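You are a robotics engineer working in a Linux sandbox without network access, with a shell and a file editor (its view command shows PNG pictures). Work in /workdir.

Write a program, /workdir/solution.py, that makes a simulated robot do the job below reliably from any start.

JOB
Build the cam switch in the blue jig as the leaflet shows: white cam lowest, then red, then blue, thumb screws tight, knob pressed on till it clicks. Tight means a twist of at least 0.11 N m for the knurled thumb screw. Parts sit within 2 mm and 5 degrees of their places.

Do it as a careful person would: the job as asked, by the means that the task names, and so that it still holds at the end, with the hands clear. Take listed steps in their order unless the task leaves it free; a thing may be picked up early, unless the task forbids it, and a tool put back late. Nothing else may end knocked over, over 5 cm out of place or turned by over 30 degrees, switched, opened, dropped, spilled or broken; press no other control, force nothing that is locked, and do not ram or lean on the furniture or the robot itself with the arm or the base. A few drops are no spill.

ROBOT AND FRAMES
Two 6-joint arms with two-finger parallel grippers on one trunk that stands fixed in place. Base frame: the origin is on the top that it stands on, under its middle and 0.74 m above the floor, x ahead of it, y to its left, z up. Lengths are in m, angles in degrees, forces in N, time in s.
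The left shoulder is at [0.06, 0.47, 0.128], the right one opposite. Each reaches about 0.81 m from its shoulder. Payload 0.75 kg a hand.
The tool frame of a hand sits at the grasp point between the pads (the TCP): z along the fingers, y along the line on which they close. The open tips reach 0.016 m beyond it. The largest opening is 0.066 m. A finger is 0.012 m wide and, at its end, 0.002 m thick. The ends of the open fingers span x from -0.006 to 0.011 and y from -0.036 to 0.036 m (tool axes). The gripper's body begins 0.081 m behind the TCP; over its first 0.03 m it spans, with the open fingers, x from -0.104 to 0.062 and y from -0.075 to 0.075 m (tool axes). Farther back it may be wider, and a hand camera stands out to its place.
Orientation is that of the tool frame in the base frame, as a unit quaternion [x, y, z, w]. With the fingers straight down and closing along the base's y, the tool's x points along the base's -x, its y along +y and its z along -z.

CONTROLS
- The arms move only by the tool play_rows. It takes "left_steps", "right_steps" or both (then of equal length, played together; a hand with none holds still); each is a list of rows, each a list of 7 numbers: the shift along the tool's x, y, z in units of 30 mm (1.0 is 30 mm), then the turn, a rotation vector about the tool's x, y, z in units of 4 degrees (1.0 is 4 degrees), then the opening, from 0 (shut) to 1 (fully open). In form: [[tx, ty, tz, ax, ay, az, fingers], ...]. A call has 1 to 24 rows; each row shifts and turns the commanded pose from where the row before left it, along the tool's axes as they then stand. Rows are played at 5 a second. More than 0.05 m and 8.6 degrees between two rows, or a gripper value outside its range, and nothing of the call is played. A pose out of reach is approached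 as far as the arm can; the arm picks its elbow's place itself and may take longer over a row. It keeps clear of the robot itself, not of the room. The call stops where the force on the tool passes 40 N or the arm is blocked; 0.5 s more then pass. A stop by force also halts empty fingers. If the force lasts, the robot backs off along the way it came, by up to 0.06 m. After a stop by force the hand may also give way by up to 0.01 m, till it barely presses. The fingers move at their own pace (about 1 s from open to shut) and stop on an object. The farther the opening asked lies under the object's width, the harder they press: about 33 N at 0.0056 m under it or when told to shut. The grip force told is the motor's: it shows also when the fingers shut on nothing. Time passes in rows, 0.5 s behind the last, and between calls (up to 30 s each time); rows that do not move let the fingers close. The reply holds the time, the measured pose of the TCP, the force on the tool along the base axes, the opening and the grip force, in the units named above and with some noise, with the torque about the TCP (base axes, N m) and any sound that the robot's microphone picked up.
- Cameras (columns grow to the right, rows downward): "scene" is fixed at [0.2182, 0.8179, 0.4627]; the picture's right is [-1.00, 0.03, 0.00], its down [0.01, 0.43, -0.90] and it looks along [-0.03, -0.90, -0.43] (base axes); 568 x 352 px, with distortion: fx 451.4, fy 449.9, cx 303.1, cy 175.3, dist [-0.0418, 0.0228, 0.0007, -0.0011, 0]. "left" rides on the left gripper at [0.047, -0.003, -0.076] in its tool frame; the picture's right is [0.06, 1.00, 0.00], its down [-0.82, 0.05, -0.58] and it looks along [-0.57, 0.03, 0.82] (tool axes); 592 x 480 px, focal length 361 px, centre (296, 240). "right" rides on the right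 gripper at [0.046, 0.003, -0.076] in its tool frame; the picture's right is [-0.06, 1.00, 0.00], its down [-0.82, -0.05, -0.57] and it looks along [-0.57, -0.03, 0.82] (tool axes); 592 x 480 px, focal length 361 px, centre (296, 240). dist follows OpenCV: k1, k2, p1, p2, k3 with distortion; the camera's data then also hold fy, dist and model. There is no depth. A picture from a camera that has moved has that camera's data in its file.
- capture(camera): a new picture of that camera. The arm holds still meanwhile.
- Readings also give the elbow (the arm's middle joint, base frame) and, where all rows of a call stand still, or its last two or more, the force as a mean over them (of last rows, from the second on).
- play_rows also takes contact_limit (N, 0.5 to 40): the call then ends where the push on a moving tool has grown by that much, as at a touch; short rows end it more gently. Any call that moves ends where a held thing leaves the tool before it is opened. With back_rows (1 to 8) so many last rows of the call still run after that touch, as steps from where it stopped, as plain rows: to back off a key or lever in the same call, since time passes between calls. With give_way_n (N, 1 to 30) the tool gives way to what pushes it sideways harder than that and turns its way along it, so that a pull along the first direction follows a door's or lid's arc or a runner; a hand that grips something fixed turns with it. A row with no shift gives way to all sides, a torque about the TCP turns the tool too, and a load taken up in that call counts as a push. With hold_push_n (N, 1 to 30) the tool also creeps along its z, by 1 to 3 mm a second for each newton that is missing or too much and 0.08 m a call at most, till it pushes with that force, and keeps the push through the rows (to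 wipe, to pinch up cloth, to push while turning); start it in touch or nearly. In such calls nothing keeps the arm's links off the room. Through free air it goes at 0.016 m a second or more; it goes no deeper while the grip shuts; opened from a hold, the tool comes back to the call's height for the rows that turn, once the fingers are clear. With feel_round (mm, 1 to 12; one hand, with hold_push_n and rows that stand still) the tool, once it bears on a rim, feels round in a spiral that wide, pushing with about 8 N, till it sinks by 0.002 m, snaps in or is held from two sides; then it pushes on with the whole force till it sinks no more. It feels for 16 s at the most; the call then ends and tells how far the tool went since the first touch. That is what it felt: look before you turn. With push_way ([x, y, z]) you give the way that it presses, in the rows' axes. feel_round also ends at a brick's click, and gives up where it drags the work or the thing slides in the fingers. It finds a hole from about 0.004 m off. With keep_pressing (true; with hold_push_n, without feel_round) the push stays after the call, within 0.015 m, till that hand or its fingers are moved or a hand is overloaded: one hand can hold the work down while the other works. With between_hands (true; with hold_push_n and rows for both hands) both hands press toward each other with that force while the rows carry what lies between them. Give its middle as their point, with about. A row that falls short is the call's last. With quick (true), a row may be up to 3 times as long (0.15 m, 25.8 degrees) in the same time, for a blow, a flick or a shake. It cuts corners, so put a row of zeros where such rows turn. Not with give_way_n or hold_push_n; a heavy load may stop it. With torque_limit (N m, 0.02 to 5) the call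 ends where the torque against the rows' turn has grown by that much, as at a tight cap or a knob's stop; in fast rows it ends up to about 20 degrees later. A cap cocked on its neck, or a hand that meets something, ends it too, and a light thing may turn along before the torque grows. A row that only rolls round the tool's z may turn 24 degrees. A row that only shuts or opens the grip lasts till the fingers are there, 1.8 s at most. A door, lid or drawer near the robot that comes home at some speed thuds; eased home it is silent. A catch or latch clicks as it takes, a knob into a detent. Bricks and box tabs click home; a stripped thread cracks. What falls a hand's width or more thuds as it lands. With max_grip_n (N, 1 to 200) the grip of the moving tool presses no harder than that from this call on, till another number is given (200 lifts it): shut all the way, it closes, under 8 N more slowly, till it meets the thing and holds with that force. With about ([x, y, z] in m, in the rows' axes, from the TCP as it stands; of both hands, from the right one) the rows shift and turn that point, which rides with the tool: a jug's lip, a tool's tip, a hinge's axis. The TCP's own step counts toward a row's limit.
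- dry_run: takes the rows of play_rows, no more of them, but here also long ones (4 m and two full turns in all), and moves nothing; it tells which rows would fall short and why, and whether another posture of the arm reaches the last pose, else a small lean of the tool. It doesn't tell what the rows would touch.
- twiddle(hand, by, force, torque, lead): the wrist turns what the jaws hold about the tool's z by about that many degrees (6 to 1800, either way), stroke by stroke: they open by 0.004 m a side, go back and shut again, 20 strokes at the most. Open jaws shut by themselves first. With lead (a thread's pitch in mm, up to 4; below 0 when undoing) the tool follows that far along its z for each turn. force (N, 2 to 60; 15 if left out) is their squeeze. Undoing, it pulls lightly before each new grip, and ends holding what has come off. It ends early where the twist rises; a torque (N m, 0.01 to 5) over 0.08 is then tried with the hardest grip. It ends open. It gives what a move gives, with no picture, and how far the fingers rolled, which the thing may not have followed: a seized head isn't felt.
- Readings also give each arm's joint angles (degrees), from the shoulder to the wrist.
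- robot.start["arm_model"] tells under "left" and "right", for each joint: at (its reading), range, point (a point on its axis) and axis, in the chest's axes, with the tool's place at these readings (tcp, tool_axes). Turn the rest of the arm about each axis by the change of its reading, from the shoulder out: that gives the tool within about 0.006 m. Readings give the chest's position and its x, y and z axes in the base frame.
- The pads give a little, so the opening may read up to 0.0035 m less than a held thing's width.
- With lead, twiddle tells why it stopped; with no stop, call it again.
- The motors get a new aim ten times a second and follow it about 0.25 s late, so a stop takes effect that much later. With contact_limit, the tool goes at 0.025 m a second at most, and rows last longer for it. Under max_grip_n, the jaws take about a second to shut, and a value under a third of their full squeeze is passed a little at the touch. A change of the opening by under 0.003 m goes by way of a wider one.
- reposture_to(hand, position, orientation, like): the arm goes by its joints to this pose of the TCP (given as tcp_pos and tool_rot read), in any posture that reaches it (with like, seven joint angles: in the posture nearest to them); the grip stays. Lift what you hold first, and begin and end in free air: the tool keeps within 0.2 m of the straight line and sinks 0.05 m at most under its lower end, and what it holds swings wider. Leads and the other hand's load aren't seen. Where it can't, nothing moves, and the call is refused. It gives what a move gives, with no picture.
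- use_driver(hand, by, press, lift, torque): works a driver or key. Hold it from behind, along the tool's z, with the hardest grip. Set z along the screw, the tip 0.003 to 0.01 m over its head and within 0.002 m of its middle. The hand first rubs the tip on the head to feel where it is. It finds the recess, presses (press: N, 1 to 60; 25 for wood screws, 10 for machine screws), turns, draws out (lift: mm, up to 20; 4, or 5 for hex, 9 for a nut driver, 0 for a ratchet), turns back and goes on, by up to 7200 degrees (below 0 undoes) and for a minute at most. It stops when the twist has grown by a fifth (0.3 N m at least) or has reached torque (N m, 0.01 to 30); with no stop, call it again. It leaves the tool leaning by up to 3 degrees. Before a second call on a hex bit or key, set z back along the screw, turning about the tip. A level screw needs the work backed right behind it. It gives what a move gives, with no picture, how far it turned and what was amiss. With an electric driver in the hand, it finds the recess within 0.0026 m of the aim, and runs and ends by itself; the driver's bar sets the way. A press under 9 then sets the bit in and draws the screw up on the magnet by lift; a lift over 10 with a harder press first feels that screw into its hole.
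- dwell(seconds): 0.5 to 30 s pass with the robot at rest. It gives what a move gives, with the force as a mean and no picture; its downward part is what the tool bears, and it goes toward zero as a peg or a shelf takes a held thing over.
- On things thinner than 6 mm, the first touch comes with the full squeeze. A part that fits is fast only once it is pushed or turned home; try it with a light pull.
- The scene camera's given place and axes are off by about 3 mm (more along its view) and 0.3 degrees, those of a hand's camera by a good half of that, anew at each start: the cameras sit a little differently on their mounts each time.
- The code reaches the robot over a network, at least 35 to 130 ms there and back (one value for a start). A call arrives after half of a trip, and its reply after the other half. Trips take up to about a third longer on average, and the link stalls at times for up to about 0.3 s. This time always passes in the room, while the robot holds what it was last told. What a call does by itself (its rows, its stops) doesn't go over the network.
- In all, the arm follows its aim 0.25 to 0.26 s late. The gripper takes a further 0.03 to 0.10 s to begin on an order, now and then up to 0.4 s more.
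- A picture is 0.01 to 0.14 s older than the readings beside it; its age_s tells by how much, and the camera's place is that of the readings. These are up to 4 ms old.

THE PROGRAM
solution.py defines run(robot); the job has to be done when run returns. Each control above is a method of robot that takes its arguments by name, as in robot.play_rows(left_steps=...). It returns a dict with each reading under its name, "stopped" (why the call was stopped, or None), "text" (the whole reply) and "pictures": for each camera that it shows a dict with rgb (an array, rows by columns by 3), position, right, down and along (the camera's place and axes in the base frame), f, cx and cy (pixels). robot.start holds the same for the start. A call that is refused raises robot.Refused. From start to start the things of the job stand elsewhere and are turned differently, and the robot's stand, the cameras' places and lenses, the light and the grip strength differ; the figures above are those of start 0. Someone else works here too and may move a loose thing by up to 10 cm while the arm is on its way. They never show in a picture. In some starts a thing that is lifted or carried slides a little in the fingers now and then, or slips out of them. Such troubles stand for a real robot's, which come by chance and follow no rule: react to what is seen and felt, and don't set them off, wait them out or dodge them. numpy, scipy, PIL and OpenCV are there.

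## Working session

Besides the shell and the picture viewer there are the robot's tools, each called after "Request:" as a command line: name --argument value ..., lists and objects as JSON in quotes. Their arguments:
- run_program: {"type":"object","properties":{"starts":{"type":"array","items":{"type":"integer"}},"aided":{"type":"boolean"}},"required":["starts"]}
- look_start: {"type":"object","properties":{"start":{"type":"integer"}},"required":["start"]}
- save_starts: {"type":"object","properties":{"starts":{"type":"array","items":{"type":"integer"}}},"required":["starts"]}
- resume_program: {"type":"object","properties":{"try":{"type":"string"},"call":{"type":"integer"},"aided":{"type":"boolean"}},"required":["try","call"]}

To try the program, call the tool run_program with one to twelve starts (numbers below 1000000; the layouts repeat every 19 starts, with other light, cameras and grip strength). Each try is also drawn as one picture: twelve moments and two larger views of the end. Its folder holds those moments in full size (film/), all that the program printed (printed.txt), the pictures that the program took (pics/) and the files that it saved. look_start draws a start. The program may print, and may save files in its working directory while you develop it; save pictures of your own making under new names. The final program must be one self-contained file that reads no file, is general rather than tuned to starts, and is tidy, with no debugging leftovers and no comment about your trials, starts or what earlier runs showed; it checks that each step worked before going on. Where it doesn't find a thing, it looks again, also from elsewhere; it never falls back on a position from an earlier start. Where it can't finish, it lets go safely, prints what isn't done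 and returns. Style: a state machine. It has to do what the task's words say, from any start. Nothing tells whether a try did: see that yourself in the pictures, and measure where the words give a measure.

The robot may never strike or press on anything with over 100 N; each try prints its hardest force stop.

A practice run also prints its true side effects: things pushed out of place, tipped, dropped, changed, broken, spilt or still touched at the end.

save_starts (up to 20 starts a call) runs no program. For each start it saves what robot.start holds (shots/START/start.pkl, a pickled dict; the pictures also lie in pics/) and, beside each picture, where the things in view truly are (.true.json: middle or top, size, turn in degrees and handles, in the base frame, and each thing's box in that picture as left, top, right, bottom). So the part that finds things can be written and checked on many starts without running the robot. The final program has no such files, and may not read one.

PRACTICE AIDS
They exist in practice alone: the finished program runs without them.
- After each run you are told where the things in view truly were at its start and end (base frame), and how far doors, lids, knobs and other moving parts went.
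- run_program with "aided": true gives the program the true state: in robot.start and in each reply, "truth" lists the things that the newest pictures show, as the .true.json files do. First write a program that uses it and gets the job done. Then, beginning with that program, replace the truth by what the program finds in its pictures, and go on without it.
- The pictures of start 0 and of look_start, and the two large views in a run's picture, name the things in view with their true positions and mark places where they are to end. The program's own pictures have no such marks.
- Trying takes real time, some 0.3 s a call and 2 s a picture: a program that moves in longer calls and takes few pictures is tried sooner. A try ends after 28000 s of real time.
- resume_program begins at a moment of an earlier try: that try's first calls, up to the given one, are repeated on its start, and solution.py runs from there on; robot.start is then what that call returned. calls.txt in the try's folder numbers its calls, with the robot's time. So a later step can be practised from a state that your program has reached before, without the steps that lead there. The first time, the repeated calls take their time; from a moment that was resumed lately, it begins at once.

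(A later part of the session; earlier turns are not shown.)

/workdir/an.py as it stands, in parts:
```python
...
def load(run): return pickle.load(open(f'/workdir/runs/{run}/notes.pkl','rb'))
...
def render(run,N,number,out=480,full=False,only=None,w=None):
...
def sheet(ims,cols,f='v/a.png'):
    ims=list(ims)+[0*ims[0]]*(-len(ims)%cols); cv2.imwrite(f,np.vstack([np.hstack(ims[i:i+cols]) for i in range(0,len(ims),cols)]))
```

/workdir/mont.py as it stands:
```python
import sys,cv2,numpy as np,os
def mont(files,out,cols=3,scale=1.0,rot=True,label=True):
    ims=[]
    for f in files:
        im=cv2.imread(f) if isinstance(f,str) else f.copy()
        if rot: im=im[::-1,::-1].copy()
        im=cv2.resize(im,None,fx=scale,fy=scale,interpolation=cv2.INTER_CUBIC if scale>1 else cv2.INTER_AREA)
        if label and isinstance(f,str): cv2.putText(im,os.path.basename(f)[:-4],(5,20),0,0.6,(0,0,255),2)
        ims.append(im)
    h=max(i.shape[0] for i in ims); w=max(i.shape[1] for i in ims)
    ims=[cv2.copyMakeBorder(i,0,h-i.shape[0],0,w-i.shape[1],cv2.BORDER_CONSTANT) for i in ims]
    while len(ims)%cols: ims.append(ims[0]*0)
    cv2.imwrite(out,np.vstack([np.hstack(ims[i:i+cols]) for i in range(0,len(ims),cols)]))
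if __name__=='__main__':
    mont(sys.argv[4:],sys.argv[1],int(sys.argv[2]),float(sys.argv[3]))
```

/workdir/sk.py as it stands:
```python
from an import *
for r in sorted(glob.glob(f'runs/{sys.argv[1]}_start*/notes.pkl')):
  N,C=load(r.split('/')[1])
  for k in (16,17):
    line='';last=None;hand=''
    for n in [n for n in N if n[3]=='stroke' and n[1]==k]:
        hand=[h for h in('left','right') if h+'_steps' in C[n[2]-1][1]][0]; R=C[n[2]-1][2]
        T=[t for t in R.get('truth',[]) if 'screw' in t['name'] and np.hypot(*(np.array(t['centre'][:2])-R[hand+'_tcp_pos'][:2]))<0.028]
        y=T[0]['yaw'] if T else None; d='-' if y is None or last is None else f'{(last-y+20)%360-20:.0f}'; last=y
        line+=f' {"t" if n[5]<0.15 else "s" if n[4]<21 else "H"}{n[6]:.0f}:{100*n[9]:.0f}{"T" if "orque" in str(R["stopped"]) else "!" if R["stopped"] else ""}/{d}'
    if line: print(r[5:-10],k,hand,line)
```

Request:
run_program --starts '[23,36,32,34,25,20,21,24,26,27,30,35]' --aided true

```text
start 23: the program ran to its end; ended at 1372 s after 980 calls; force stops 0; side effects: none; picture: runs/022_start23/film.png
truly, at the start (base frame, m): switch foot middle [0.259, -0.061, 0.014], turned 117.0 degrees; contact deck middle [0.227, -0.171, 0.012], turned 113.0 degrees; white cam middle [0.151, 0.054, 0.013], turned 108.0 degrees; contact bridge middle [0.264, 0.101, 0.007], turned 62.0 degrees; contact bridge middle [0.158, 0.11, 0.007], turned 103.0 degrees; contact deck middle [0.146, -0.315, 0.012], turned 63.0 degrees; red cam middle [0.276, 0.171, 0.013], turned 90.0 degrees; contact bridge middle [0.216, 0.102, 0.007], turned 86.0 degrees; contact bridge middle [0.044, 0.063, 0.007], turned 82.0 degrees; contact deck middle [0.014, -0.142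, 0.012], turned 99.0 degrees; blue cam middle [0.223, 0.256, 0.013], turned -169.0 degrees; contact bridge middle [0.188, 0.143, 0.007], turned 112.0 degrees; contact bridge middle [0.12, 0.239, 0.007], turned 70.0 degrees; detent housing middle [0.238, -0.302, 0.01], turned 102.0 degrees; star wheel middle [0.271, 0.29, 0.02], turned 87.0 degrees; front plate middle [-0.056, -0.243, 0.007], turned 78.0 degrees
truly, at the end (base frame, m): switch foot middle [0.11, -0.02, 0.03], turned 90.0 degrees; contact deck middle [0.111, -0.02, 0.081], turned 88.0 degrees; contact deck middle [0.111, -0.02, 0.045], turned 90.0 degrees; contact deck middle [0.111, -0.02, 0.063], turned 89.0 degrees; detent housing middle [0.111, -0.02, 0.097], turned 88.0 degrees; front plate middle [0.11, -0.02, 0.109], turned 88.0 degrees; dial ring middle [0.111, -0.02, 0.115], turned 88.0 degrees; knurled thumb screw middle [0.131, -0.041, 0.076], turned 141.0 degrees; knurled thumb screw middle [0.089, 0.001, 0.076], turned -93.0 degrees; bar knob middle [0.111, -0.02, 0.134], turned -92.0 degrees
['finish', 20]

start 36: the program ran to its end; ended at 873 s after 506 calls; force stops 0; side effects: none; picture: runs/022_start36/film.png
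truly, at the start (base frame, m): switch foot middle [0.224, -0.036, 0.014], turned 80.0 degrees; contact deck middle [0.157, -0.149, 0.012], turned 69.0 degrees; white cam middle [0.272, 0.092, 0.013], turned 106.0 degrees; contact bridge middle [0.269, 0.05, 0.007], turned 70.0 degrees; contact bridge middle [0.103, 0.09, 0.007], turned 49.0 degrees; contact deck middle [0.162, -0.325, 0.012], turned 135.0 degrees; red cam middle [0.179, 0.22, 0.013], turned 96.0 degrees; contact bridge middle [0.15, 0.057, 0.007], turned 85.0 degrees; contact bridge middle [0.045, 0.082, 0.007], turned 109.0 degrees; contact deck middle [0.064, -0.215, 0.012], turned 117.0 degrees; blue cam middle [0.282, 0.143, 0.013], turned 165.0 degrees; contact bridge middle [0.153, 0.09, 0.007], turned 89.0 degrees; contact bridge middle [0.147, 0.137, 0.007], turned 103.0 degrees; detent housing middle [0.26, -0.291, 0.01], turned 118.0 degrees; star wheel middle [0.236, 0.272, 0.02], turned 140.0 degrees; front plate middle [-0.067, -0.247, 0.007], turned 86.0 degrees
truly, at the end (base frame, m): switch foot middle [0.11, -0.02, 0.03], turned 90.0 degrees; contact deck middle [0.111, -0.019, 0.082], turned 90.0 degrees; contact deck middle [0.111, -0.02, 0.046], turned 90.0 degrees; contact deck middle [0.111, -0.019, 0.064], turned 89.0 degrees; blue cam middle [0.282, 0.143, 0.013], turned 165.0 degrees; detent housing middle [0.26, -0.291, 0.01], turned 118.0 degrees; star wheel middle [0.236, 0.272, 0.02], turned 140.0 degrees; front plate middle [-0.067, -0.247, 0.007], turned 86.0 degrees; dial ring middle [0.175, 0.282, 0.005], turned 164.0 degrees; knurled thumb screw middle [0.049, 0.121, 0.054], turned 90.0 degrees; knurled thumb screw middle [0.049, 0.169, 0.054], turned 90.0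 degrees; bar knob middle [0.061, 0.261, 0.014], turned 114.0 degrees
Not done: bridge, blue cam, housing, star wheel, plate, screw, screw, dial ring, knob
['finish', 11]

start 32: the program ran to its end; ended at 1580 s after 1171 calls; force stops 0; side effects: none; picture: runs/022_start32/film.png
truly, at the start (base frame, m): switch foot middle [0.066, 0.11, 0.014], turned -77.0 degrees; contact deck middle [0.04, 0.208, 0.012], turned -93.0 degrees; white cam middle [0.136, 0.076, 0.013], turned -93.0 degrees; contact bridge middle [-0.015, 0.084, 0.007], turned -90.0 degrees; contact bridge middle [0.213, -0.003, 0.007], turned -77.0 degrees; contact deck middle [0.142, 0.357, 0.012], turned -104.0 degrees; red cam middle [0.037, -0.095, 0.013], turned -103.0 degrees; contact bridge middle [0.162, -0.004, 0.007], turned -70.0 degrees; contact bridge middle [0.095, -0.022, 0.007], turned -76.0 degrees; contact deck middle [0.225, 0.191, 0.012], turned -105.0 degrees; blue cam middle [0.11, -0.075, 0.013], turned 12.0 degrees; contact bridge middle [0.159, -0.047, 0.007], turned -80.0 degrees; contact bridge middle [0.099, -0.169, 0.007], turned -98.0 degrees; detent housing middle [-0.001, 0.337, 0.01], turned -101.0 degrees; star wheel middle [0.022, -0.22, 0.02], turned -42.0 degrees; front plate middle [0.239, 0.374, 0.007], turned -116.0 degrees
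truly, at the end (base frame, m): switch foot middle [0.19, 0.07, 0.03], turned -90.0 degrees; contact deck middle [0.19, 0.07, 0.063], turned -91.0 degrees; contact deck middle [0.19, 0.07, 0.081], turned 88.0 degrees; contact deck middle [0.19, 0.07, 0.045], turned -91.0 degrees; detent housing middle [0.19, 0.07, 0.097], turned -92.0 degrees; star wheel middle [0.191, 0.07, 0.11], turned -93.0 degrees; front plate middle [0.19, 0.07, 0.109], turned 88.0 degrees; dial ring middle [0.19, 0.07, 0.115], turned -92.0 degrees; knurled thumb screw middle [0.169, 0.091, 0.076], turned -56.0 degrees; knurled thumb screw middle [0.211, 0.049, 0.076], turned 85.0 degrees; bar knob middle [0.191, 0.07, 0.134], turned -92.0 degrees; leaflet middle [0.425, 0.059, 0.133], turned -97.0 degrees
['finish', 20]

start 34: the program ran to its end; ended at 1473 s after 1007 calls; force stops 1, the hardest at 40 N; side effects: none; picture: runs/022_start34/film.png
truly, at the start (base frame, m): switch foot middle [0.3, -0.042, 0.014], turned 101.0 degrees; contact deck middle [0.193, -0.154, 0.012], turned 82.0 degrees; white cam middle [0.228, -0.038, 0.013], turned 120.0 degrees; contact bridge middle [0.226, 0.006, 0.007], turned 73.0 degrees; contact bridge middle [0.127, 0.097, 0.007], turned 103.0 degrees; contact deck middle [0.148, -0.241, 0.012], turned 104.0 degrees; red cam middle [0.275, 0.133, 0.013], turned 94.0 degrees; contact bridge middle [0.11, 0.215, 0.007], turned 93.0 degrees; contact bridge middle [0.273, 0.059, 0.007], turned 86.0 degrees; contact deck middle [0.052, -0.144, 0.012], turned 110.0 degrees; blue cam middle [0.215, 0.254, 0.013], turned 171.0 degrees; contact bridge middle [0.194, 0.207, 0.007], turned 86.0 degrees; contact bridge middle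 [0.179, 0.15, 0.007], turned 58.0 degrees; detent housing middle [0.282, -0.183, 0.01], turned 70.0 degrees; star wheel middle [0.301, 0.274, 0.02], turned 129.0 degrees; front plate middle [0.045, -0.276, 0.007], turned 111.0 degrees
truly, at the end (base frame, m): switch foot middle [0.11, -0.02, 0.03], turned 90.0 degrees; contact deck middle [0.11, -0.021, 0.082], turned 89.0 degrees; contact deck middle [0.11, -0.021, 0.045], turned 90.0 degrees; contact deck middle [0.11, -0.021, 0.063], turned 89.0 degrees; detent housing middle [0.11, -0.021, 0.097], turned 89.0 degrees; front plate middle [0.109, -0.02, 0.109], turned 89.0 degrees; dial ring middle [0.109, -0.02, 0.115], turned 89.0 degrees; knurled thumb screw middle [0.131, -0.041, 0.077], turned -83.0 degrees; knurled thumb screw middle [0.089, 0.0, 0.076], turned 135.0 degrees; bar knob middle [0.109, -0.021, 0.134], turned -91.0 degrees
['finish', 20]

start 25: the program ran to its end; ended at 1423 s after 855 calls; force stops 0; side effects: none; picture: runs/022_start25/film.png
truly, at the start (base frame, m): switch foot middle [0.287, -0.039, 0.014], turned 91.0 degrees; contact deck middle [0.236, -0.149, 0.012], turned 82.0 degrees; white cam middle [0.173, -0.042, 0.013], turned 123.0 degrees; contact bridge middle [0.189, 0.067, 0.007], turned 102.0 degrees; contact bridge middle [0.17, 0.113, 0.007], turned 57.0 degrees; contact deck middle [0.171, -0.234, 0.012], turned 87.0 degrees; red cam middle [0.173, 0.022, 0.013], turned 85.0 degrees; contact bridge middle [0.285, 0.108, 0.007], turned 78.0 degrees; contact bridge middle [0.259, 0.031, 0.007], turned 70.0 degrees; contact deck middle [-0.002, -0.169, 0.012], turned 67.0 degrees; blue cam middle [0.154, 0.181, 0.013], turned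 133.0 degrees; contact bridge middle [0.233, 0.129, 0.007], turned 86.0 degrees; contact bridge middle [0.058, 0.246, 0.007], turned 90.0 degrees; detent housing middle [0.278, -0.247, 0.01], turned 60.0 degrees; star wheel middle [0.317, 0.271, 0.02], turned 127.0 degrees; front plate middle [0.041, -0.296, 0.007], turned 51.0 degrees
truly, at the end (base frame, m): dial ring middle [0.174, 0.271, 0.005], turned 158.0 degrees; knurled thumb screw middle [0.049, 0.121, 0.054], turned 90.0 degrees; knurled thumb screw middle [0.049, 0.169, 0.054], turned 90.0 degrees; bar knob middle [-0.049, 0.15, 0.014], turned 112.0 degrees
Not done: screw, screw, dial ring, knob
['finish', 16]

start 20: the program ran to its end; ended at 1600 s after 1222 calls; force stops 0; side effects: none; picture: runs/022_start20/film.png
truly, at the start (base frame, m): switch foot middle [0.254, -0.042, 0.014], turned 83.0 degrees; contact deck middle [0.239, -0.136, 0.012], turned 100.0 degrees; white cam middle [0.308, 0.056, 0.013], turned 78.0 degrees; contact bridge middle [0.168, 0.012, 0.007], turned 122.0 degrees; contact bridge middle [0.213, 0.03, 0.007], turned 92.0 degrees; contact deck middle [0.166, -0.295, 0.012], turned 101.0 degrees; red cam middle [0.175, 0.119, 0.013], turned 27.0 degrees; contact bridge middle [0.229, 0.165, 0.007], turned 72.0 degrees; contact bridge middle [0.174, 0.07, 0.007], turned 101.0 degrees; contact deck middle [-0.029, -0.194, 0.012], turned 96.0 degrees; blue cam middle [0.247, 0.246, 0.013], turned 166.0 degrees; contact bridge middle [0.182, 0.252, 0.007], turned 91.0 degrees; contact bridge middle [0.165, 0.215, 0.007], turned 111.0 degrees; detent housing middle [0.28, -0.235, 0.01], turned 88.0 degrees; star wheel middle [0.303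, 0.3, 0.02], turned 76.0 degrees; front plate middle [0.038, -0.284, 0.007], turned 54.0 degrees
truly, at the end (base frame, m): switch foot middle [0.11, -0.02, 0.03], turned 90.0 degrees; contact deck middle [0.11, -0.02, 0.081], turned 88.0 degrees; contact deck middle [0.11, -0.02, 0.045], turned 90.0 degrees; contact deck middle [0.11, -0.02, 0.063], turned 89.0 degrees; detent housing middle [0.11, -0.02, 0.097], turned 88.0 degrees; front plate middle [0.11, -0.02, 0.109], turned 88.0 degrees; dial ring middle [0.11, -0.02, 0.115], turned 88.0 degrees; knurled thumb screw middle [0.131, -0.041, 0.076], turned 90.0 degrees; knurled thumb screw middle [0.089, 0.001, 0.076], turned -61.0 degrees; bar knob middle [0.11, -0.021, 0.134], turned -92.0 degrees
['finish', 20]

start 21: the program ran to its end; ended at 1425 s after 1037 calls; force stops 0; side effects: none; picture: runs/022_start21/film.png
truly, at the start (base frame, m): switch foot middle [0.262, -0.069, 0.014], turned 126.0 degrees; contact deck middle [0.148, -0.14, 0.012], turned 101.0 degrees; white cam middle [0.174, 0.021, 0.013], turned 133.0 degrees; contact bridge middle [0.256, 0.048, 0.007], turned 101.0 degrees; contact bridge middle [0.115, 0.1, 0.007], turned 104.0 degrees; contact deck middle [0.144, -0.28, 0.012], turned 62.0 degrees; red cam middle [0.297, 0.102, 0.013], turned 60.0 degrees; contact bridge middle [0.216, 0.152, 0.007], turned 138.0 degrees; contact bridge middle [0.113, 0.162, 0.007], turned 93.0 degrees; contact deck middle [0.057, -0.146, 0.012], turned 110.0 degrees; blue cam middle [0.295, 0.17, 0.013], turned 144.0 degrees; contact bridge middle [0.21, 0.241, 0.007], turned 69.0 degrees; contact bridge middle [0.151, 0.221, 0.007], turned 101.0 degrees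; detent housing middle [0.3, -0.263, 0.01], turned 72.0 degrees; star wheel middle [0.267, 0.296, 0.02], turned 135.0 degrees; front plate middle [0.008, -0.31, 0.007], turned 116.0 degrees
truly, at the end (base frame, m): switch foot middle [0.11, -0.02, 0.03], turned 90.0 degrees; contact deck middle [0.11, -0.02, 0.063], turned 89.0 degrees; contact deck middle [0.11, -0.02, 0.045], turned 90.0 degrees; contact deck middle [0.11, -0.02, 0.081], turned 89.0 degrees; detent housing middle [0.11, -0.02, 0.097], turned 89.0 degrees; front plate middle [0.11, -0.02, 0.109], turned 88.0 degrees; dial ring middle [0.11, -0.02, 0.115], turned 88.0 degrees; knurled thumb screw middle [0.131, -0.041, 0.076], turned -119.0 degrees; knurled thumb screw middle [0.089, 0.0, 0.076], turned -147.0 degrees; bar knob middle [0.11, -0.02, 0.134], turned 88.0 degrees
['finish', 20]

start 24: the program ran to its end; ended at 1417 s after 1012 calls; force stops 0; side effects: none; picture: runs/022_start24/film.png
truly, at the start (base frame, m): switch foot middle [0.116, 0.0, 0.014], turned -94.0 degrees; contact deck middle [0.062, 0.118, 0.012], turned -87.0 degrees; contact bridge middle [0.056, -0.138, 0.007], turned -49.0 degrees; contact bridge middle [0.189, -0.114, 0.007], turned -70.0 degrees; contact deck middle [0.156, 0.223, 0.012], turned -97.0 degrees; red cam middle [0.01, -0.101, 0.013], turned -125.0 degrees; contact bridge middle [0.149, -0.179, 0.007], turned -105.0 degrees; contact bridge middle [0.134, -0.096, 0.007], turned -88.0 degrees; contact deck middle [0.215, 0.066, 0.012], turned -90.0 degrees; blue cam middle [-0.012, -0.198, 0.013], turned 12.0 degrees; contact bridge middle [0.081, -0.2, 0.007], turned -81.0 degrees; contact bridge middle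 [0.178, -0.217, 0.007], turned -75.0 degrees; detent housing middle [0.061, 0.276, 0.01], turned -117.0 degrees; star wheel middle [0.063, -0.315, 0.02], turned -101.0 degrees; front plate middle [0.263, 0.286, 0.007], turned -123.0 degrees; dial ring middle [0.153, -0.357, 0.005], turned -86.0 degrees
truly, at the end (base frame, m): switch foot middle [0.19, -0.03, 0.03], turned -90.0 degrees; contact deck middle [0.19, -0.03, 0.081], turned -91.0 degrees; contact deck middle [0.19, -0.03, 0.063], turned -91.0 degrees; contact deck middle [0.19, -0.03, 0.045], turned -90.0 degrees; detent housing middle [0.19, -0.03, 0.097], turned -91.0 degrees; star wheel middle [0.19, -0.029, 0.11], turned -93.0 degrees; front plate middle [0.19, -0.03, 0.109], turned -92.0 degrees; dial ring middle [0.19, -0.03, 0.115], turned -92.0 degrees; knurled thumb screw middle [0.169, -0.009, 0.076], turned -133.0 degrees; knurled thumb screw middle [0.211, -0.051, 0.076], turned 71.0 degrees; bar knob middle [0.19, -0.029, 0.134], turned -92.0 degrees
['finish', 20]

start 26: the program ran to its end; ended at 1408 s after 1042 calls; force stops 0; side effects: none; picture: runs/022_start26/film.png
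truly, at the start (base frame, m): switch foot middle [0.291, -0.092, 0.014], turned 106.0 degrees; contact deck middle [0.156, -0.167, 0.012], turned 117.0 degrees; white cam middle [0.306, 0.078, 0.013], turned 130.0 degrees; contact bridge middle [0.124, 0.069, 0.007], turned 94.0 degrees; contact bridge middle [0.189, 0.012, 0.007], turned 115.0 degrees; contact deck middle [0.17, -0.27, 0.012], turned 90.0 degrees; red cam middle [0.306, 0.124, 0.013], turned 68.0 degrees; contact bridge middle [0.159, 0.118, 0.007], turned 95.0 degrees; contact bridge middle [0.189, 0.173, 0.007], turned 82.0 degrees; contact deck middle [0.041, -0.201, 0.012], turned 60.0 degrees; blue cam middle [0.179, 0.225, 0.013], turned -169.0 degrees; contact bridge middle [0.226, 0.251, 0.007], turned 86.0 degrees; contact bridge middle [0.234, 0.09, 0.007], turned 94.0 degrees; detent housing middle [0.283, -0.229, 0.01], turned 122.0 degrees; star wheel middle [0.284, 0.292, 0.02], turned 89.0 degrees; front plate middle [0.048, -0.342, 0.007], turned 100.0 degrees
truly, at the end (base frame, m): switch foot middle [0.11, -0.02, 0.03], turned 90.0 degrees; contact deck middle [0.111, -0.02, 0.081], turned 89.0 degrees; contact deck middle [0.11, -0.02, 0.045], turned 90.0 degrees; contact deck middle [0.11, -0.02, 0.063], turned 89.0 degrees; detent housing middle [0.11, -0.021, 0.097], turned 89.0 degrees; front plate middle [0.11, -0.02, 0.109], turned 88.0 degrees; dial ring middle [0.111, -0.02, 0.115], turned 88.0 degrees; knurled thumb screw middle [0.131, -0.041, 0.076], turned 72.0 degrees; knurled thumb screw middle [0.089, 0.001, 0.076], turned -62.0 degrees; bar knob middle [0.11, -0.021, 0.134], turned -92.0 degrees
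['finish', 20]

start 27: the program ran to its end; ended at 1387 s after 993 calls; force stops 0; side effects: none; picture: runs/022_start27/film.png
truly, at the start (base frame, m): switch foot middle [0.258, -0.082, 0.014], turned 123.0 degrees; contact deck middle [0.14, -0.159, 0.012], turned 93.0 degrees; white cam middle [0.31, 0.051, 0.013], turned 104.0 degrees; contact bridge middle [0.093, 0.075, 0.007], turned 106.0 degrees; contact bridge middle [0.199, 0.088, 0.007], turned 112.0 degrees; contact deck middle [0.073, -0.302, 0.012], turned 88.0 degrees; red cam middle [0.309, 0.142, 0.013], turned 67.0 degrees; contact bridge middle [0.165, 0.12, 0.007], turned 101.0 degrees; contact bridge middle [0.249, 0.062, 0.007], turned 117.0 degrees; contact deck middle [0.017, -0.139, 0.012], turned 102.0 degrees; blue cam middle [0.299, 0.229, 0.013], turned 126.0 degrees; contact bridge middle [0.149, 0.181, 0.007], turned 117.0 degrees; contact bridge middle [0.213, 0.139, 0.007], turned 114.0 degrees; detent housing middle [0.285, -0.28, 0.01], turned 106.0 degrees; star wheel middle [0.317, 0.294, 0.02], turned 129.0 degrees; front plate middle [-0.022, -0.282, 0.007], turned 82.0 degrees
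truly, at the end (base frame, m): switch foot middle [0.11, -0.02, 0.03], turned 90.0 degrees; contact deck middle [0.111, -0.02, 0.064], turned 89.0 degrees; contact deck middle [0.11, -0.02, 0.045], turned 89.0 degrees; contact deck middle [0.111, -0.02, 0.081], turned 88.0 degrees; detent housing middle [0.11, -0.02, 0.097], turned 88.0 degrees; front plate middle [0.11, -0.02, 0.109], turned 88.0 degrees; dial ring middle [0.11, -0.019, 0.115], turned 88.0 degrees; knurled thumb screw middle [0.131, -0.041, 0.077], turned -38.0 degrees; knurled thumb screw middle [0.09, 0.001, 0.076], turned 123.0 degrees; bar knob middle [0.11, -0.02, 0.134], turned -93.0 degrees
['finish', 20]

start 30: the program ran to its end; ended at 1413 s after 990 calls; force stops 0; side effects: none; picture: runs/022_start30/film.png
truly, at the start (base frame, m): switch foot middle [0.081, 0.083, 0.014], turned -80.0 degrees; contact deck middle [0.163, 0.183, 0.012], turned -84.0 degrees; white cam middle [0.117, 0.004, 0.013], turned -41.0 degrees; contact bridge middle [0.087, -0.068, 0.007], turned -62.0 degrees; contact bridge middle [0.156, -0.067, 0.007], turned -80.0 degrees; contact deck middle [0.16, 0.295, 0.012], turned -120.0 degrees; red cam middle [-0.01, -0.158, 0.013], turned -137.0 degrees; contact bridge middle [0.099, -0.169, 0.007], turned -107.0 degrees; contact bridge middle [0.069, -0.134, 0.007], turned -125.0 degrees; contact deck middle [0.342, 0.12, 0.012], turned -65.0 degrees; blue cam middle [0.14, -0.119, 0.013], turned -8.0 degrees; contact bridge middle [0.081, -0.249, 0.007], turned -75.0 degrees; contact bridge middle [0.269, -0.211, 0.007], turned -84.0 degrees; detent housing middle [0.056, 0.282, 0.01], turned -96.0 degrees; star wheel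 middle [-0.015, -0.268, 0.02], turned -99.0 degrees; front plate middle [0.331, 0.226, 0.007], turned -69.0 degrees
truly, at the end (base frame, m): switch foot middle [0.19, 0.02, 0.03], turned -90.0 degrees; contact deck middle [0.189, 0.021, 0.063], turned -91.0 degrees; contact deck middle [0.19, 0.02, 0.045], turned -90.0 degrees; contact deck middle [0.19, 0.021, 0.082], turned -91.0 degrees; detent housing middle [0.19, 0.02, 0.098], turned -92.0 degrees; star wheel middle [0.19, 0.021, 0.111], turned -93.0 degrees; front plate middle [0.19, 0.02, 0.109], turned -92.0 degrees; dial ring middle [0.19, 0.02, 0.116], turned -92.0 degrees; knurled thumb screw middle [0.169, 0.041, 0.077], turned -176.0 degrees; knurled thumb screw middle [0.211, 0.0, 0.076], turned -80.0 degrees; bar knob middle [0.19, 0.021, 0.134], turned -93.0 degrees; leaflet middle [0.495, 0.087, 0.133], turned -91.0 degrees
['finish', 20]

start 35: the program ran to its end; ended at 1665 s after 1061 calls; force stops 0; side effects: none; picture: runs/022_start35/film.png
truly, at the start (base frame, m): switch foot middle [0.282, -0.117, 0.014], turned 128.0 degrees; contact deck middle [0.173, -0.125, 0.012], turned 76.0 degrees; white cam middle [0.253, 0.092, 0.013], turned 97.0 degrees; contact bridge middle [0.297, 0.046, 0.007], turned 68.0 degrees; contact bridge middle [0.187, 0.064, 0.007], turned 60.0 degrees; contact deck middle [0.133, -0.295, 0.012], turned 85.0 degrees; red cam middle [0.304, 0.118, 0.013], turned 91.0 degrees; contact bridge middle [0.222, 0.145, 0.007], turned 63.0 degrees; contact bridge middle [0.14, 0.182, 0.007], turned 80.0 degrees; contact deck middle [0.033, -0.21, 0.012], turned 94.0 degrees; blue cam middle [0.317, 0.212, 0.013], turned 165.0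 degrees; contact bridge middle [0.218, 0.216, 0.007], turned 66.0 degrees; contact bridge middle [0.069, 0.21, 0.007], turned 86.0 degrees; detent housing middle [0.284, -0.266, 0.01], turned 96.0 degrees; star wheel middle [0.26, 0.305, 0.02], turned 81.0 degrees; front plate middle [0.043, -0.302, 0.007], turned 56.0 degrees
truly, at the end (base frame, m): switch foot middle [0.11, -0.02, 0.03], turned 90.0 degrees; contact deck middle [0.11, -0.02, 0.082], turned 89.0 degrees; contact deck middle [0.11, -0.02, 0.046], turned 90.0 degrees; contact deck middle [0.11, -0.02, 0.064], turned 90.0 degrees; detent housing middle [0.11, -0.02, 0.098], turned 89.0 degrees; front plate middle [0.109, -0.019, 0.109], turned 89.0 degrees; dial ring middle [0.109, -0.019, 0.116], turned 89.0 degrees; knurled thumb screw middle [0.131, -0.041, 0.077], turned -168.0 degrees; knurled thumb screw middle [0.089, 0.001, 0.076], turned 117.0 degrees; bar knob middle [0.109, -0.019, 0.135], turned -91.0 degrees
['finish', 20]
```

```bash
cd /workdir && export OMP_NUM_THREADS=1; cp solution.py keep_022.py; python sk.py 022 | cut -c1-400 | sed 's/\/-//g; s/022_start//'
```

```text
20 16 left  s243:-1 s243:3 s243:3 s243:0 s243:5 s243:4 s243:1 s243:8 s243:7 H173:1! s242:9 H243:15 H56:1! H80:5! H80:0! H71:1! H71:4! t2:-6T t1:-7T t2:-11T
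20 17 left  s257:2 s257:1 s257:4 s257:1 s257:1 s257:2 s257:9 s257:13 H248:0! s97:0! s257:9 H102:-4! H35:-19T H84:3! H138:-2! H227:2! t1:-7T t2:-6T t1:-3T
21 16 left  s243:6 s243:2 s243:1 s243:4 s243:1 s243:-2 s243:6 s243:1 s94:-3! s29:7! s243:4 s243:4 s243:2 H242:13 H243:-5 t52:0 t52:21 t51:4 s57:-2! t51:19 t24:-5T t22:8T
21 17 left  s257:1 s257:0 s257:0 s257:0 s258:-2 s256:14 s257:11 s257:10 s242:1! s224:4! s240:-2! s162:-1! s161:-1! s118:-1! t2:-11T t2:-4T t2:-7T
23 16 left  s243:1 s243:8 s243:5 s243:4 s243:4 s243:4 s243:6 s243:0 s242:6 s242:10 s243:2 H243:1 H243:-8 H243:-9 t51:-4 t38:-14T t2:-6T
23 17 left  s257:0 s257:6 s257:0 s257:4 s257:2 s257:6 s257:4 s243:5! s257:8 s258:-1! s258:-1! s195:-4! s257:0! t3:-2T t5:-6T t4:-5T
24 16 right  s243:7 s243:2 s243:-2 s243:4 s243:6 s243:2 s243:2 s243:-4 s243:4 s243:-2 H97:3! s243:4 H50:1! H243:6 H93:2! H86:2! t13:3T t10:-2T t11:-3T
24 17 right  s257:4 s258:2 s257:6 s257:1 s257:5 s257:2 s257:1 s257:8 H213:4! H240:0! H185:5! H149:-2! H177:2! H179:1! t20:-5T t6:-7T t5:-5T
26 16 left  s157:7 s157:2 s157:1 s157:3 s157:2 s157:2 s157:2 s157:2 s157:3 s157:1 s157:4 s157:1 s157:3 s157:6 s158:-1! H107:-2! H107:1! H117:2! H87:-2! H40:2! H26:-5! H54:1! H33:3! H24:0! H51:1! H27:-7! H39:0! t12:-3T t11:-3T t10:-10T
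26 17 left  s257:2 s257:2 s257:1 s257:4 s257:3 s257:4 s257:6 H64:3! s257:9 H236:6! H258:0! H223:-2! H226:-3! H257:3! t2:-14T t2:-5T t2:-15T
27 16 left  s229:2 s229:4 s229:1 s228:0 s228:3 s228:6 s228:6 s228:4 s228:2 s229:11 s119:-3! s229:-5 s85:-4! H228:10 s140:0! s134:-5! t23:-9T t25:-6T t26:-5T
27 17 left  s257:0 s257:1 s258:0 s257:-2 s257:9 s257:13 s257:-1 s227:-1! s219:-6! H219:4! s253:2! s205:-3! s196:-1! s189:1! t4:-3T t4:-11T t4:0T
30 16 right  s243:2 s243:-2 s243:1 s243:3 s243:-3 s243:5 s243:0 s243:4 s243:6 s243:9 s243:6 H243:6 H243:-13 s48:1! t51:10 t21:-4T H242:15 s198:5! s93:-1! t17:0T t16:-6T t16:-2T
30 17 right  s243:2 s243:1 s243:1 s243:4 s243:-6 s242:8 s243:-3 s242:13 s242:12 s243:7 s243:4 H242:20 H243:6 H242:13 t18:2T t18:-1T t21:-5T
32 16 right  s243:4 s243:3 s243:1 s243:5 s243:7 s243:-1 s243:4 s243:5 s243:6 s190:2! H76:5! s26:4! s29:2! H130:-2! H138:-1! H103:-3! H5:1! H28:3! H62:0! H243:5 t51:12 t9:0T t8:-5T
32 17 left  s257:3 s257:3 s257:-1 s257:2 s257:3 s257:11 s257:2 H210:-2! s256:14 s257:14 s257:9 H256:19 s83:-1! H48:-1! H257:5 t14:-4T t17:-4T t18:2T
34 16 left  s229:5 s229:0 s229:0 s229:2 s229:5 s229:3 s229:2 s228:7 s229:-3 s228:17 H160:-8! s229:6 H228:19 H228:-9 H229:-9 t2:-5T t2:-19T t19:-5T
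34 17 left  s257:5 s257:7 s257:11 s257:14 s257:12 s257:14 s257:12 s257:11 s257:11 s257:13 s257:14 H257:10 H257:13 t51:12 t51:9 t51:14 H257:13 H257:10 t16:-4T t19:-7T t2:-5T
35 16 left  s229:2 s229:1 s229:0 s228:0 s229:2 s228:3 s229:0 s228:0 s229:-2 s228:11 s228:10 s228:11 H229:-5 H175:-1! H227:24 t5:-6T t7:-7T t6:-18T
35 17 left  s257:-2 s258:0 s257:14 s257:13 s257:8 s258:4 s257:13 H257:-1! s257:11 s257:8 s257:8 H257:10 H257:15 t51:9 t21:-7T t22:-11T
```

```bash
cd /workdir && export OMP_NUM_THREADS=1 && python an.py 022_start36 10-11 | cut -c1-300 | tail -42; python an.py 022_start25 16-16 | cut -c1-300
```

```text
[10 choose t557 c369] cost 112.3 left bridge at [101.  89.] tilt 15 w24 o36.0
[10 approach t565 c374]
[10 grasp t571 c377] s2.1@13 s1.5 s0.8 s0.8@14 sink24.9>25.6F3 grip 22.7 33.3 [ 0.2 -0.  -0.7 -0.9 -0.3 -0.8]
[10 lift t582 c384] #386held 0.78/91[ 0.3 -0.1  0.2 -0.4 -0.8 -0.7]
[10 bring t584 c386] #389held 0.77/90[ 0.2 -0.  -0.2 -0.2  0.1 -0.5] #389stack 0.74/965
[10 align t590 c390] #391held 0.81/89[ 0.3 -0.  -0.2 -0.1  0.1 -0.4] #391stack 0.75/991 s1.6@8 s1.6@8 s0.7 s0.9 s1.8 s0.2 #396held 0.81/89[ 0.3 -0.  -0.2 -0.1  0.1 -0.4] #396stack 0.74/998 s0.2@8 s0.2@8
[10 insert t594 c396] sink85.4>85.8F0 sink83.1>82.5F4 sink80.7>82.4F8 inserted 8.8 9.6
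[10 release t598 c399]
[10 check t604 c404] #405stack 0.76/1922 copper 100.0
[11 choose t604 c405] cost 126.9 right bridge at [-134. -132.] tilt 15 w24 o36.0
[11 approach t612 c410]
[11 choose t620 c414] cost 124.0 right bridge at [-134. -132.] tilt 0 w24 o36.0
[11 approach t620 c416]
[11 choose t626 c419]
[11 seek t626 c419]
[11 choose t866 c503]
[11 give_up t866 c503]
[11 finish t866 c503]

[16 choose t749 c593] cost 104.8 left screw at [ 55. 169.] tilt 0 w15.6 o27.6
[16 approach t756 c598] #601screw 0.39/54[ 3.5 -3.5 -0.   0.   0.   0. ]
[16 choose t762 c601] cost 104.8 left screw at [ 55. 169.] tilt 0 w15.6 o27.6
[16 approach t762 c603] #606screw 0.36/54[-0.1  6.6  0.  -0.   0.  -0. ]
[16 choose t774 c606]
[16 seek t774 c606]
[16 choose t969 c678] cost 106.0 left screw at [ 56. 121.] tilt 0 w15.6 o27.6
[16 approach t974 c683] #686screw 0.37/53[ 6.1  1.  -0.  -0.   0.  -0. ]
[16 choose t979 c686]
[16 seek t979 c686]
[16 choose t1195 c765] cost 106.1 left screw at [ 56. 121.] tilt 0 w15.6 o27.6
[16 approach t1200 c770] #773screw 0.16/54[ 0.9 -5.6  0.   0.  -0.  -0. ]
[16 choose t1205 c773]
[16 seek t1205 c773]
[16 choose t1419 c852]
[16 give_up t1419 c852]
[16 finish t1419 c852]
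```

```bash
cd /workdir && export OMP_NUM_THREADS=1 && cat > _a.py <<'E'
from an import *
from collections import Counter
K=Counter()
for r in ['022_start26','022_start32','022_start20','022_start34','022_start35']:
  N,C=load(r)
  for k in (16,17):
    S=[n for n in N if n[3]=='stroke' and n[1]==k]
    for n in S: K[C[n[2]-1][2]['stopped'] and C[n[2]-1][2]['stopped'][17:]]+=1
    print(r[4:],k,sum(n[3]=='state' and n[0]=='reach_head' and n[1]==k for n in N),' '.join('%.0f,%.0f,%.0f'%tuple(n[7])+f'/{n[8]:.0f}/{n[4]:.0f}'+'!'*('held' in str(C[n[2]-1][2]['stopped'])) for n in S))
for k,v in K.items(): print(v,k)
E
python _a.py | cut -c1-420 | awk 'NR<=10 || NR%3==0' | head -22
```

```text
start26 16 1 0,-0,-5/15/16 0,-0,-4/15/17 0,0,-3/15/17 0,0,-1/14/16 1,0,0/15/16 0,0,1/15/16 1,0,1/15/16 1,1,2/15/16 1,0,3/14/16 1,-0,3/15/16 1,-0,3/14/16 1,0,2/14/16 -0,0,2/15/17 1,-0,2/15/16 6,1,2/0/11! 4,3,3/0/23! 4,2,2/0/22! 5,3,2/0/22! -0,3,2/0/22! -7,1,2/0/22! -9,2,1/0/22! -6,2,1/0/22! -9,1,1/0/22! -10,2,-0/0/22! -7,2,1/0/22! -9,2,0/0/22! -7,2,1/0/22! 0,1,-0/14/28 1,0,-2/14/28 1,0,-4/14/28
start26 17 1 -0,-1,2/15/17 0,-1,2/14/16 1,-1,2/15/17 0,-1,2/15/16 1,-1,2/15/16 1,-1,2/15/16 1,-1,2/14/16 -8,-1,3/0/22! 0,-1,-3/14/16 11,0,-1/0/22! 11,-1,-0/0/22! 11,2,-2/0/22! 12,2,-3/0/22! 11,0,-1/0/22! -1,1,-6/14/28 -1,0,-5/15/28 -3,1,-7/14/28
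start32 16 2 -1,1,-4/14/16 -2,0,-4/14/16 -2,1,-3/15/16 -1,1,-2/15/16 -2,1,0/15/16 -2,0,1/14/16 -1,1,2/15/16 -1,0,2/15/16 -1,1,2/15/16 -9,3,2/0/11! 2,-1,1/0/22! 7,-3,1/2/1! 7,-3,-0/0/17! -0,-1,-1/0/22! -2,1,-1/0/22! -1,-0,0/0/22! 8,-2,1/0/22! 8,-3,-1/0/21! 4,-3,-1/0/22! -0,0,-1/14/28 -1,1,-1/14/28 -1,1,-1/15/28 -1,0,-4/14/28
start32 17 1 -0,0,0/15/17 0,0,-0/14/17 -0,1,-0/14/16 0,1,-0/15/17 0,1,-1/14/17 0,1,-0/15/16 1,1,-1/15/16 6,3,0/0/22! 1,1,-0/15/16 1,0,0/15/16 1,0,1/15/16 -0,1,2/14/29 -5,-0,3/0/20! -2,0,2/0/22! 1,1,1/14/28 1,0,1/14/27 0,-0,-0/14/28 0,-0,-2/14/28
start20 16 1 -0,1,-1/15/17 -0,0,-1/15/16 -0,1,-1/14/15 0,1,-1/15/16 -0,0,-1/15/16 -0,1,-1/15/16 -0,1,-1/15/17 -0,1,-1/15/17 0,0,-1/14/16 7,1,-1/0/26! -0,-2,1/14/15 -2,-1,1/14/34 -5,1,1/0/24! -2,-0,1/0/25! -3,1,1/0/26! -3,-0,1/0/26! -3,-0,1/0/25! -0,-1,-1/14/32 -0,-1,-4/14/33 0,-1,-6/14/33
start20 17 5 1,-2,-0/15/15 1,-1,-1/15/17 1,-1,-0/14/16 1,-1,-0/15/15 1,-0,-1/15/16 1,-1,-1/14/16 1,-1,0/14/16 1,-1,-0/15/16 8,-2,2/0/26! -2,0,-2/0/0! 6,-2,-0/7/16 -0,2,-1/0/26! -5,0,-5/13/33 -6,1,-5/0/26! 6,2,-2/0/26! 10,-1,1/0/26! 1,-1,-4/14/33 0,-0,-6/14/34 1,-0,-7/14/33
start34 16 1 1,0,-0/14/16 1,-0,-1/15/17 1,-0,-1/14/16 1,1,-1/15/16 1,0,-1/15/16 1,0,-1/15/16 0,-0,-0/15/16 1,0,-0/14/16 1,-0,-0/15/16 1,0,-1/15/16 -1,1,3/0/21! 0,1,1/15/16 1,1,1/14/27 1,1,1/15/27 1,1,1/14/28 -0,1,2/14/27 1,0,-1/14/27 1,-0,-3/15/27
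start34 17 1 -0,-0,-1/14/16 -0,0,-1/15/18 -0,-1,0/15/16 1,-1,1/15/16 1,-1,1/15/16 0,-1,1/14/15 1,-1,2/15/16 0,-0,2/15/16 0,-1,1/15/16 0,-0,1/15/17 1,-1,2/15/16 -0,0,1/14/27 -0,0,2/14/27 -0,-0,2/15/27 -1,-0,1/14/27 -0,-0,2/14/27 0,-0,2/14/27 1,-1,2/14/27 -0,-0,3/14/27 -0,0,-2/14/27 -0,0,-5/14/27
start35 16 1 -1,-1,-0/15/16 -1,-1,-0/15/16 -1,-1,0/15/17 -0,-1,-0/15/15 -1,-1,0/15/16 -1,-1,0/15/16 -1,-1,0/15/16 -0,-1,-0/15/16 -1,-1,1/15/15 1,-0,1/15/16 3,-1,1/15/16 2,-1,1/14/18 2,-1,1/14/33 3,1,2/0/24! 2,-1,1/14/33 0,-2,-0/14/33 -0,-1,-3/14/33 -1,-1,-5/14/33
start35 17 1 -0,0,-5/15/16 0,-0,-3/15/16 0,-0,-2/14/16 2,-1,0/15/16 0,-1,1/15/16 0,-1,2/14/16 0,-0,2/15/16 6,-1,5/0/26! 1,-1,4/14/15 1,-0,2/15/15 0,-1,2/15/18 -1,-0,1/14/33 0,-0,1/14/33 1,0,1/14/33 -0,0,1/14/34 0,-0,-1/14/32
20 (left hand): the held thing left the tool; the commanded pose is now the measured one
4  (right hand): the held thing left the tool; the commanded pose is now the measured one
2  (left hand): the torque grew by the amount asked; the commanded pose is now the measured one
```

```bash
cd /workdir && export OMP_NUM_THREADS=1 && cat > _a.py <<'E'
from an import *
for r in ['021_start3','022_start34','022_start35','022_start30','022_start24']:
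  N,C=load(r)
  for k in (16,17):
    n=[n for n in N if n[3]=='stroke' and n[1]==k][2]; R=C[n[2]-1][2]
    T=R.get('truth'); print(r,k,len(T) if T is not None else None,[t['name'].split()[-1] for t in T or []])
print(T[0], [k for k in R])
E
python _a.py | cut -c1-400; cat runs/022_start34/calls.txt | sed -n '1,3p;700,703p' | cut -c1-200
```

```text
021_start3 16 16 ['foot', 'deck', 'cam', 'bridge', 'deck', 'cam', 'bridge', 'deck', 'cam', 'housing', 'wheel', 'plate', 'ring', 'screw', 'screw', 'knob']
021_start3 17 16 ['foot', 'deck', 'cam', 'bridge', 'deck', 'cam', 'bridge', 'deck', 'cam', 'housing', 'wheel', 'plate', 'ring', 'screw', 'screw', 'knob']
022_start34 16 16 ['foot', 'deck', 'cam', 'bridge', 'bridge', 'deck', 'cam', 'bridge', 'bridge', 'deck', 'cam', 'bridge', 'bridge', 'housing', 'wheel', 'plate']
022_start34 17 16 ['foot', 'deck', 'cam', 'bridge', 'bridge', 'deck', 'cam', 'bridge', 'bridge', 'deck', 'cam', 'bridge', 'bridge', 'housing', 'wheel', 'plate']
022_start35 16 16 ['foot', 'deck', 'cam', 'bridge', 'bridge', 'deck', 'cam', 'bridge', 'bridge', 'deck', 'cam', 'bridge', 'bridge', 'housing', 'wheel', 'plate']
022_start35 17 16 ['foot', 'deck', 'cam', 'bridge', 'bridge', 'deck', 'cam', 'bridge', 'bridge', 'deck', 'cam', 'bridge', 'bridge', 'housing', 'wheel', 'plate']
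022_start30 16 16 ['foot', 'deck', 'cam', 'bridge', 'bridge', 'deck', 'cam', 'bridge', 'bridge', 'deck', 'cam', 'bridge', 'bridge', 'housing', 'wheel', 'plate']
022_start30 17 16 ['foot', 'deck', 'cam', 'bridge', 'bridge', 'deck', 'cam', 'bridge', 'bridge', 'deck', 'cam', 'bridge', 'bridge', 'housing', 'wheel', 'plate']
022_start24 16 16 ['foot', 'deck', 'bridge', 'bridge', 'deck', 'cam', 'bridge', 'bridge', 'deck', 'cam', 'bridge', 'bridge', 'housing', 'wheel', 'plate', 'ring']
022_start24 17 16 ['foot', 'deck', 'bridge', 'bridge', 'deck', 'cam', 'bridge', 'bridge', 'deck', 'cam', 'bridge', 'bridge', 'housing', 'wheel', 'plate', 'ring']
{'name': 'switch foot', 'centre': [0.19, -0.03, 0.03], 'size': [0.08, 0.058, 0.028], 'yaw': -90.0, 'tilt': 0, 'foot_top_z': [0.016, 0.045]} ['stopped', 'time', 'left_tcp_pos', 'left_tool_rot', 'left_wrist_force', 'left_wrist_torque', 'left_gripper_width', 'left_gripper_force', 'left_joint angles', 'left_elbow', 'right_tcp_pos', 'right_tool_rot', 'right_wrist_force', 'right_wrist_torque', 'right_gr
1 1.3 s reposture_to
2 3.9 s play_rows
3 4.0 s capture
700 981.2 s play_rows
701 983.8 s play_rows
702 984.8 s play_rows
703 992.4 s play_rows
```

```bash
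cd /workdir && export OMP_NUM_THREADS=1 && cat > _a.py <<'E'
from an import *
r='022_start25'; N,C=load(r)
ims=[render(r,N,c,400) for c in (601,606,686,773)]
r='022_start36'; N,C=load(r)
M=[n for n in N if n[3]=='map']
print([(t[0],t[1][:2,3].round().tolist(),{k:round(v) for k,v in t[2].items()}) for t in M[0][5] if t[0]=='bridge'])
print([(t[0],t[1][:2,3].round().tolist(),{k:round(v) for k,v in t[2].items()}) for t in M[-1][5]])
print([ (n[2],round(n[8],2),n[9]) for n in N if n[3]=='fit' and n[4]=='bridge' and n[1]==11])
V=[n[2] for n in N if n[3]=='view' and n[1]==11]; print(V)
ims+=[render(r,N,c,400,True) for c in (V[0],V[2],V[6],V[8])]
sheet(ims,4)
E
python _a.py
```

```text
[('bridge', [147.0, 139.0], {'bridge': 265}), ('bridge', [154.0, 91.0], {'bridge': 398}), ('bridge', [102.0, 91.0], {'bridge': 277}), ('bridge', [151.0, 58.0], {'bridge': 310}), ('bridge', [271.0, 51.0], {'bridge': 210}), ('bridge', [-126.0, 169.0], {'bridge': 17}), ('bridge', [209.0, 3.0], {'bridge': 11}), ('bridge', [43.0, 81.0], {'bridge': 65})]
[('star wheel', [232.0, 271.0], {'star wheel': 492}), ('dial ring', [171.0, 282.0], {'dial ring': 611}), ('blue cam', [279.0, 141.0], {'blue cam': 656}), ('holder', [48.0, 143.0], {'holder': 717}), ('knob', [58.0, 260.0], {'knob': 506}), ('housing', [259.0, -289.0], {'housing': 1137}), ('plate', [-66.0, -252.0], {'plate': 466}), ('screw', [48.0, 166.0], {'screw': 1}), ('screw', [49.0, 118.0], {'screw': 1}), ('bridge', [-134.0, -132.0], {'bridge': 17})]
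[]
[414, 419, 422, 425, 428, 431, 434, 437, 443, 449, 452, 455, 461, 464, 470, 473, 479, 485, 491, 494, 497, 500, 503]
```

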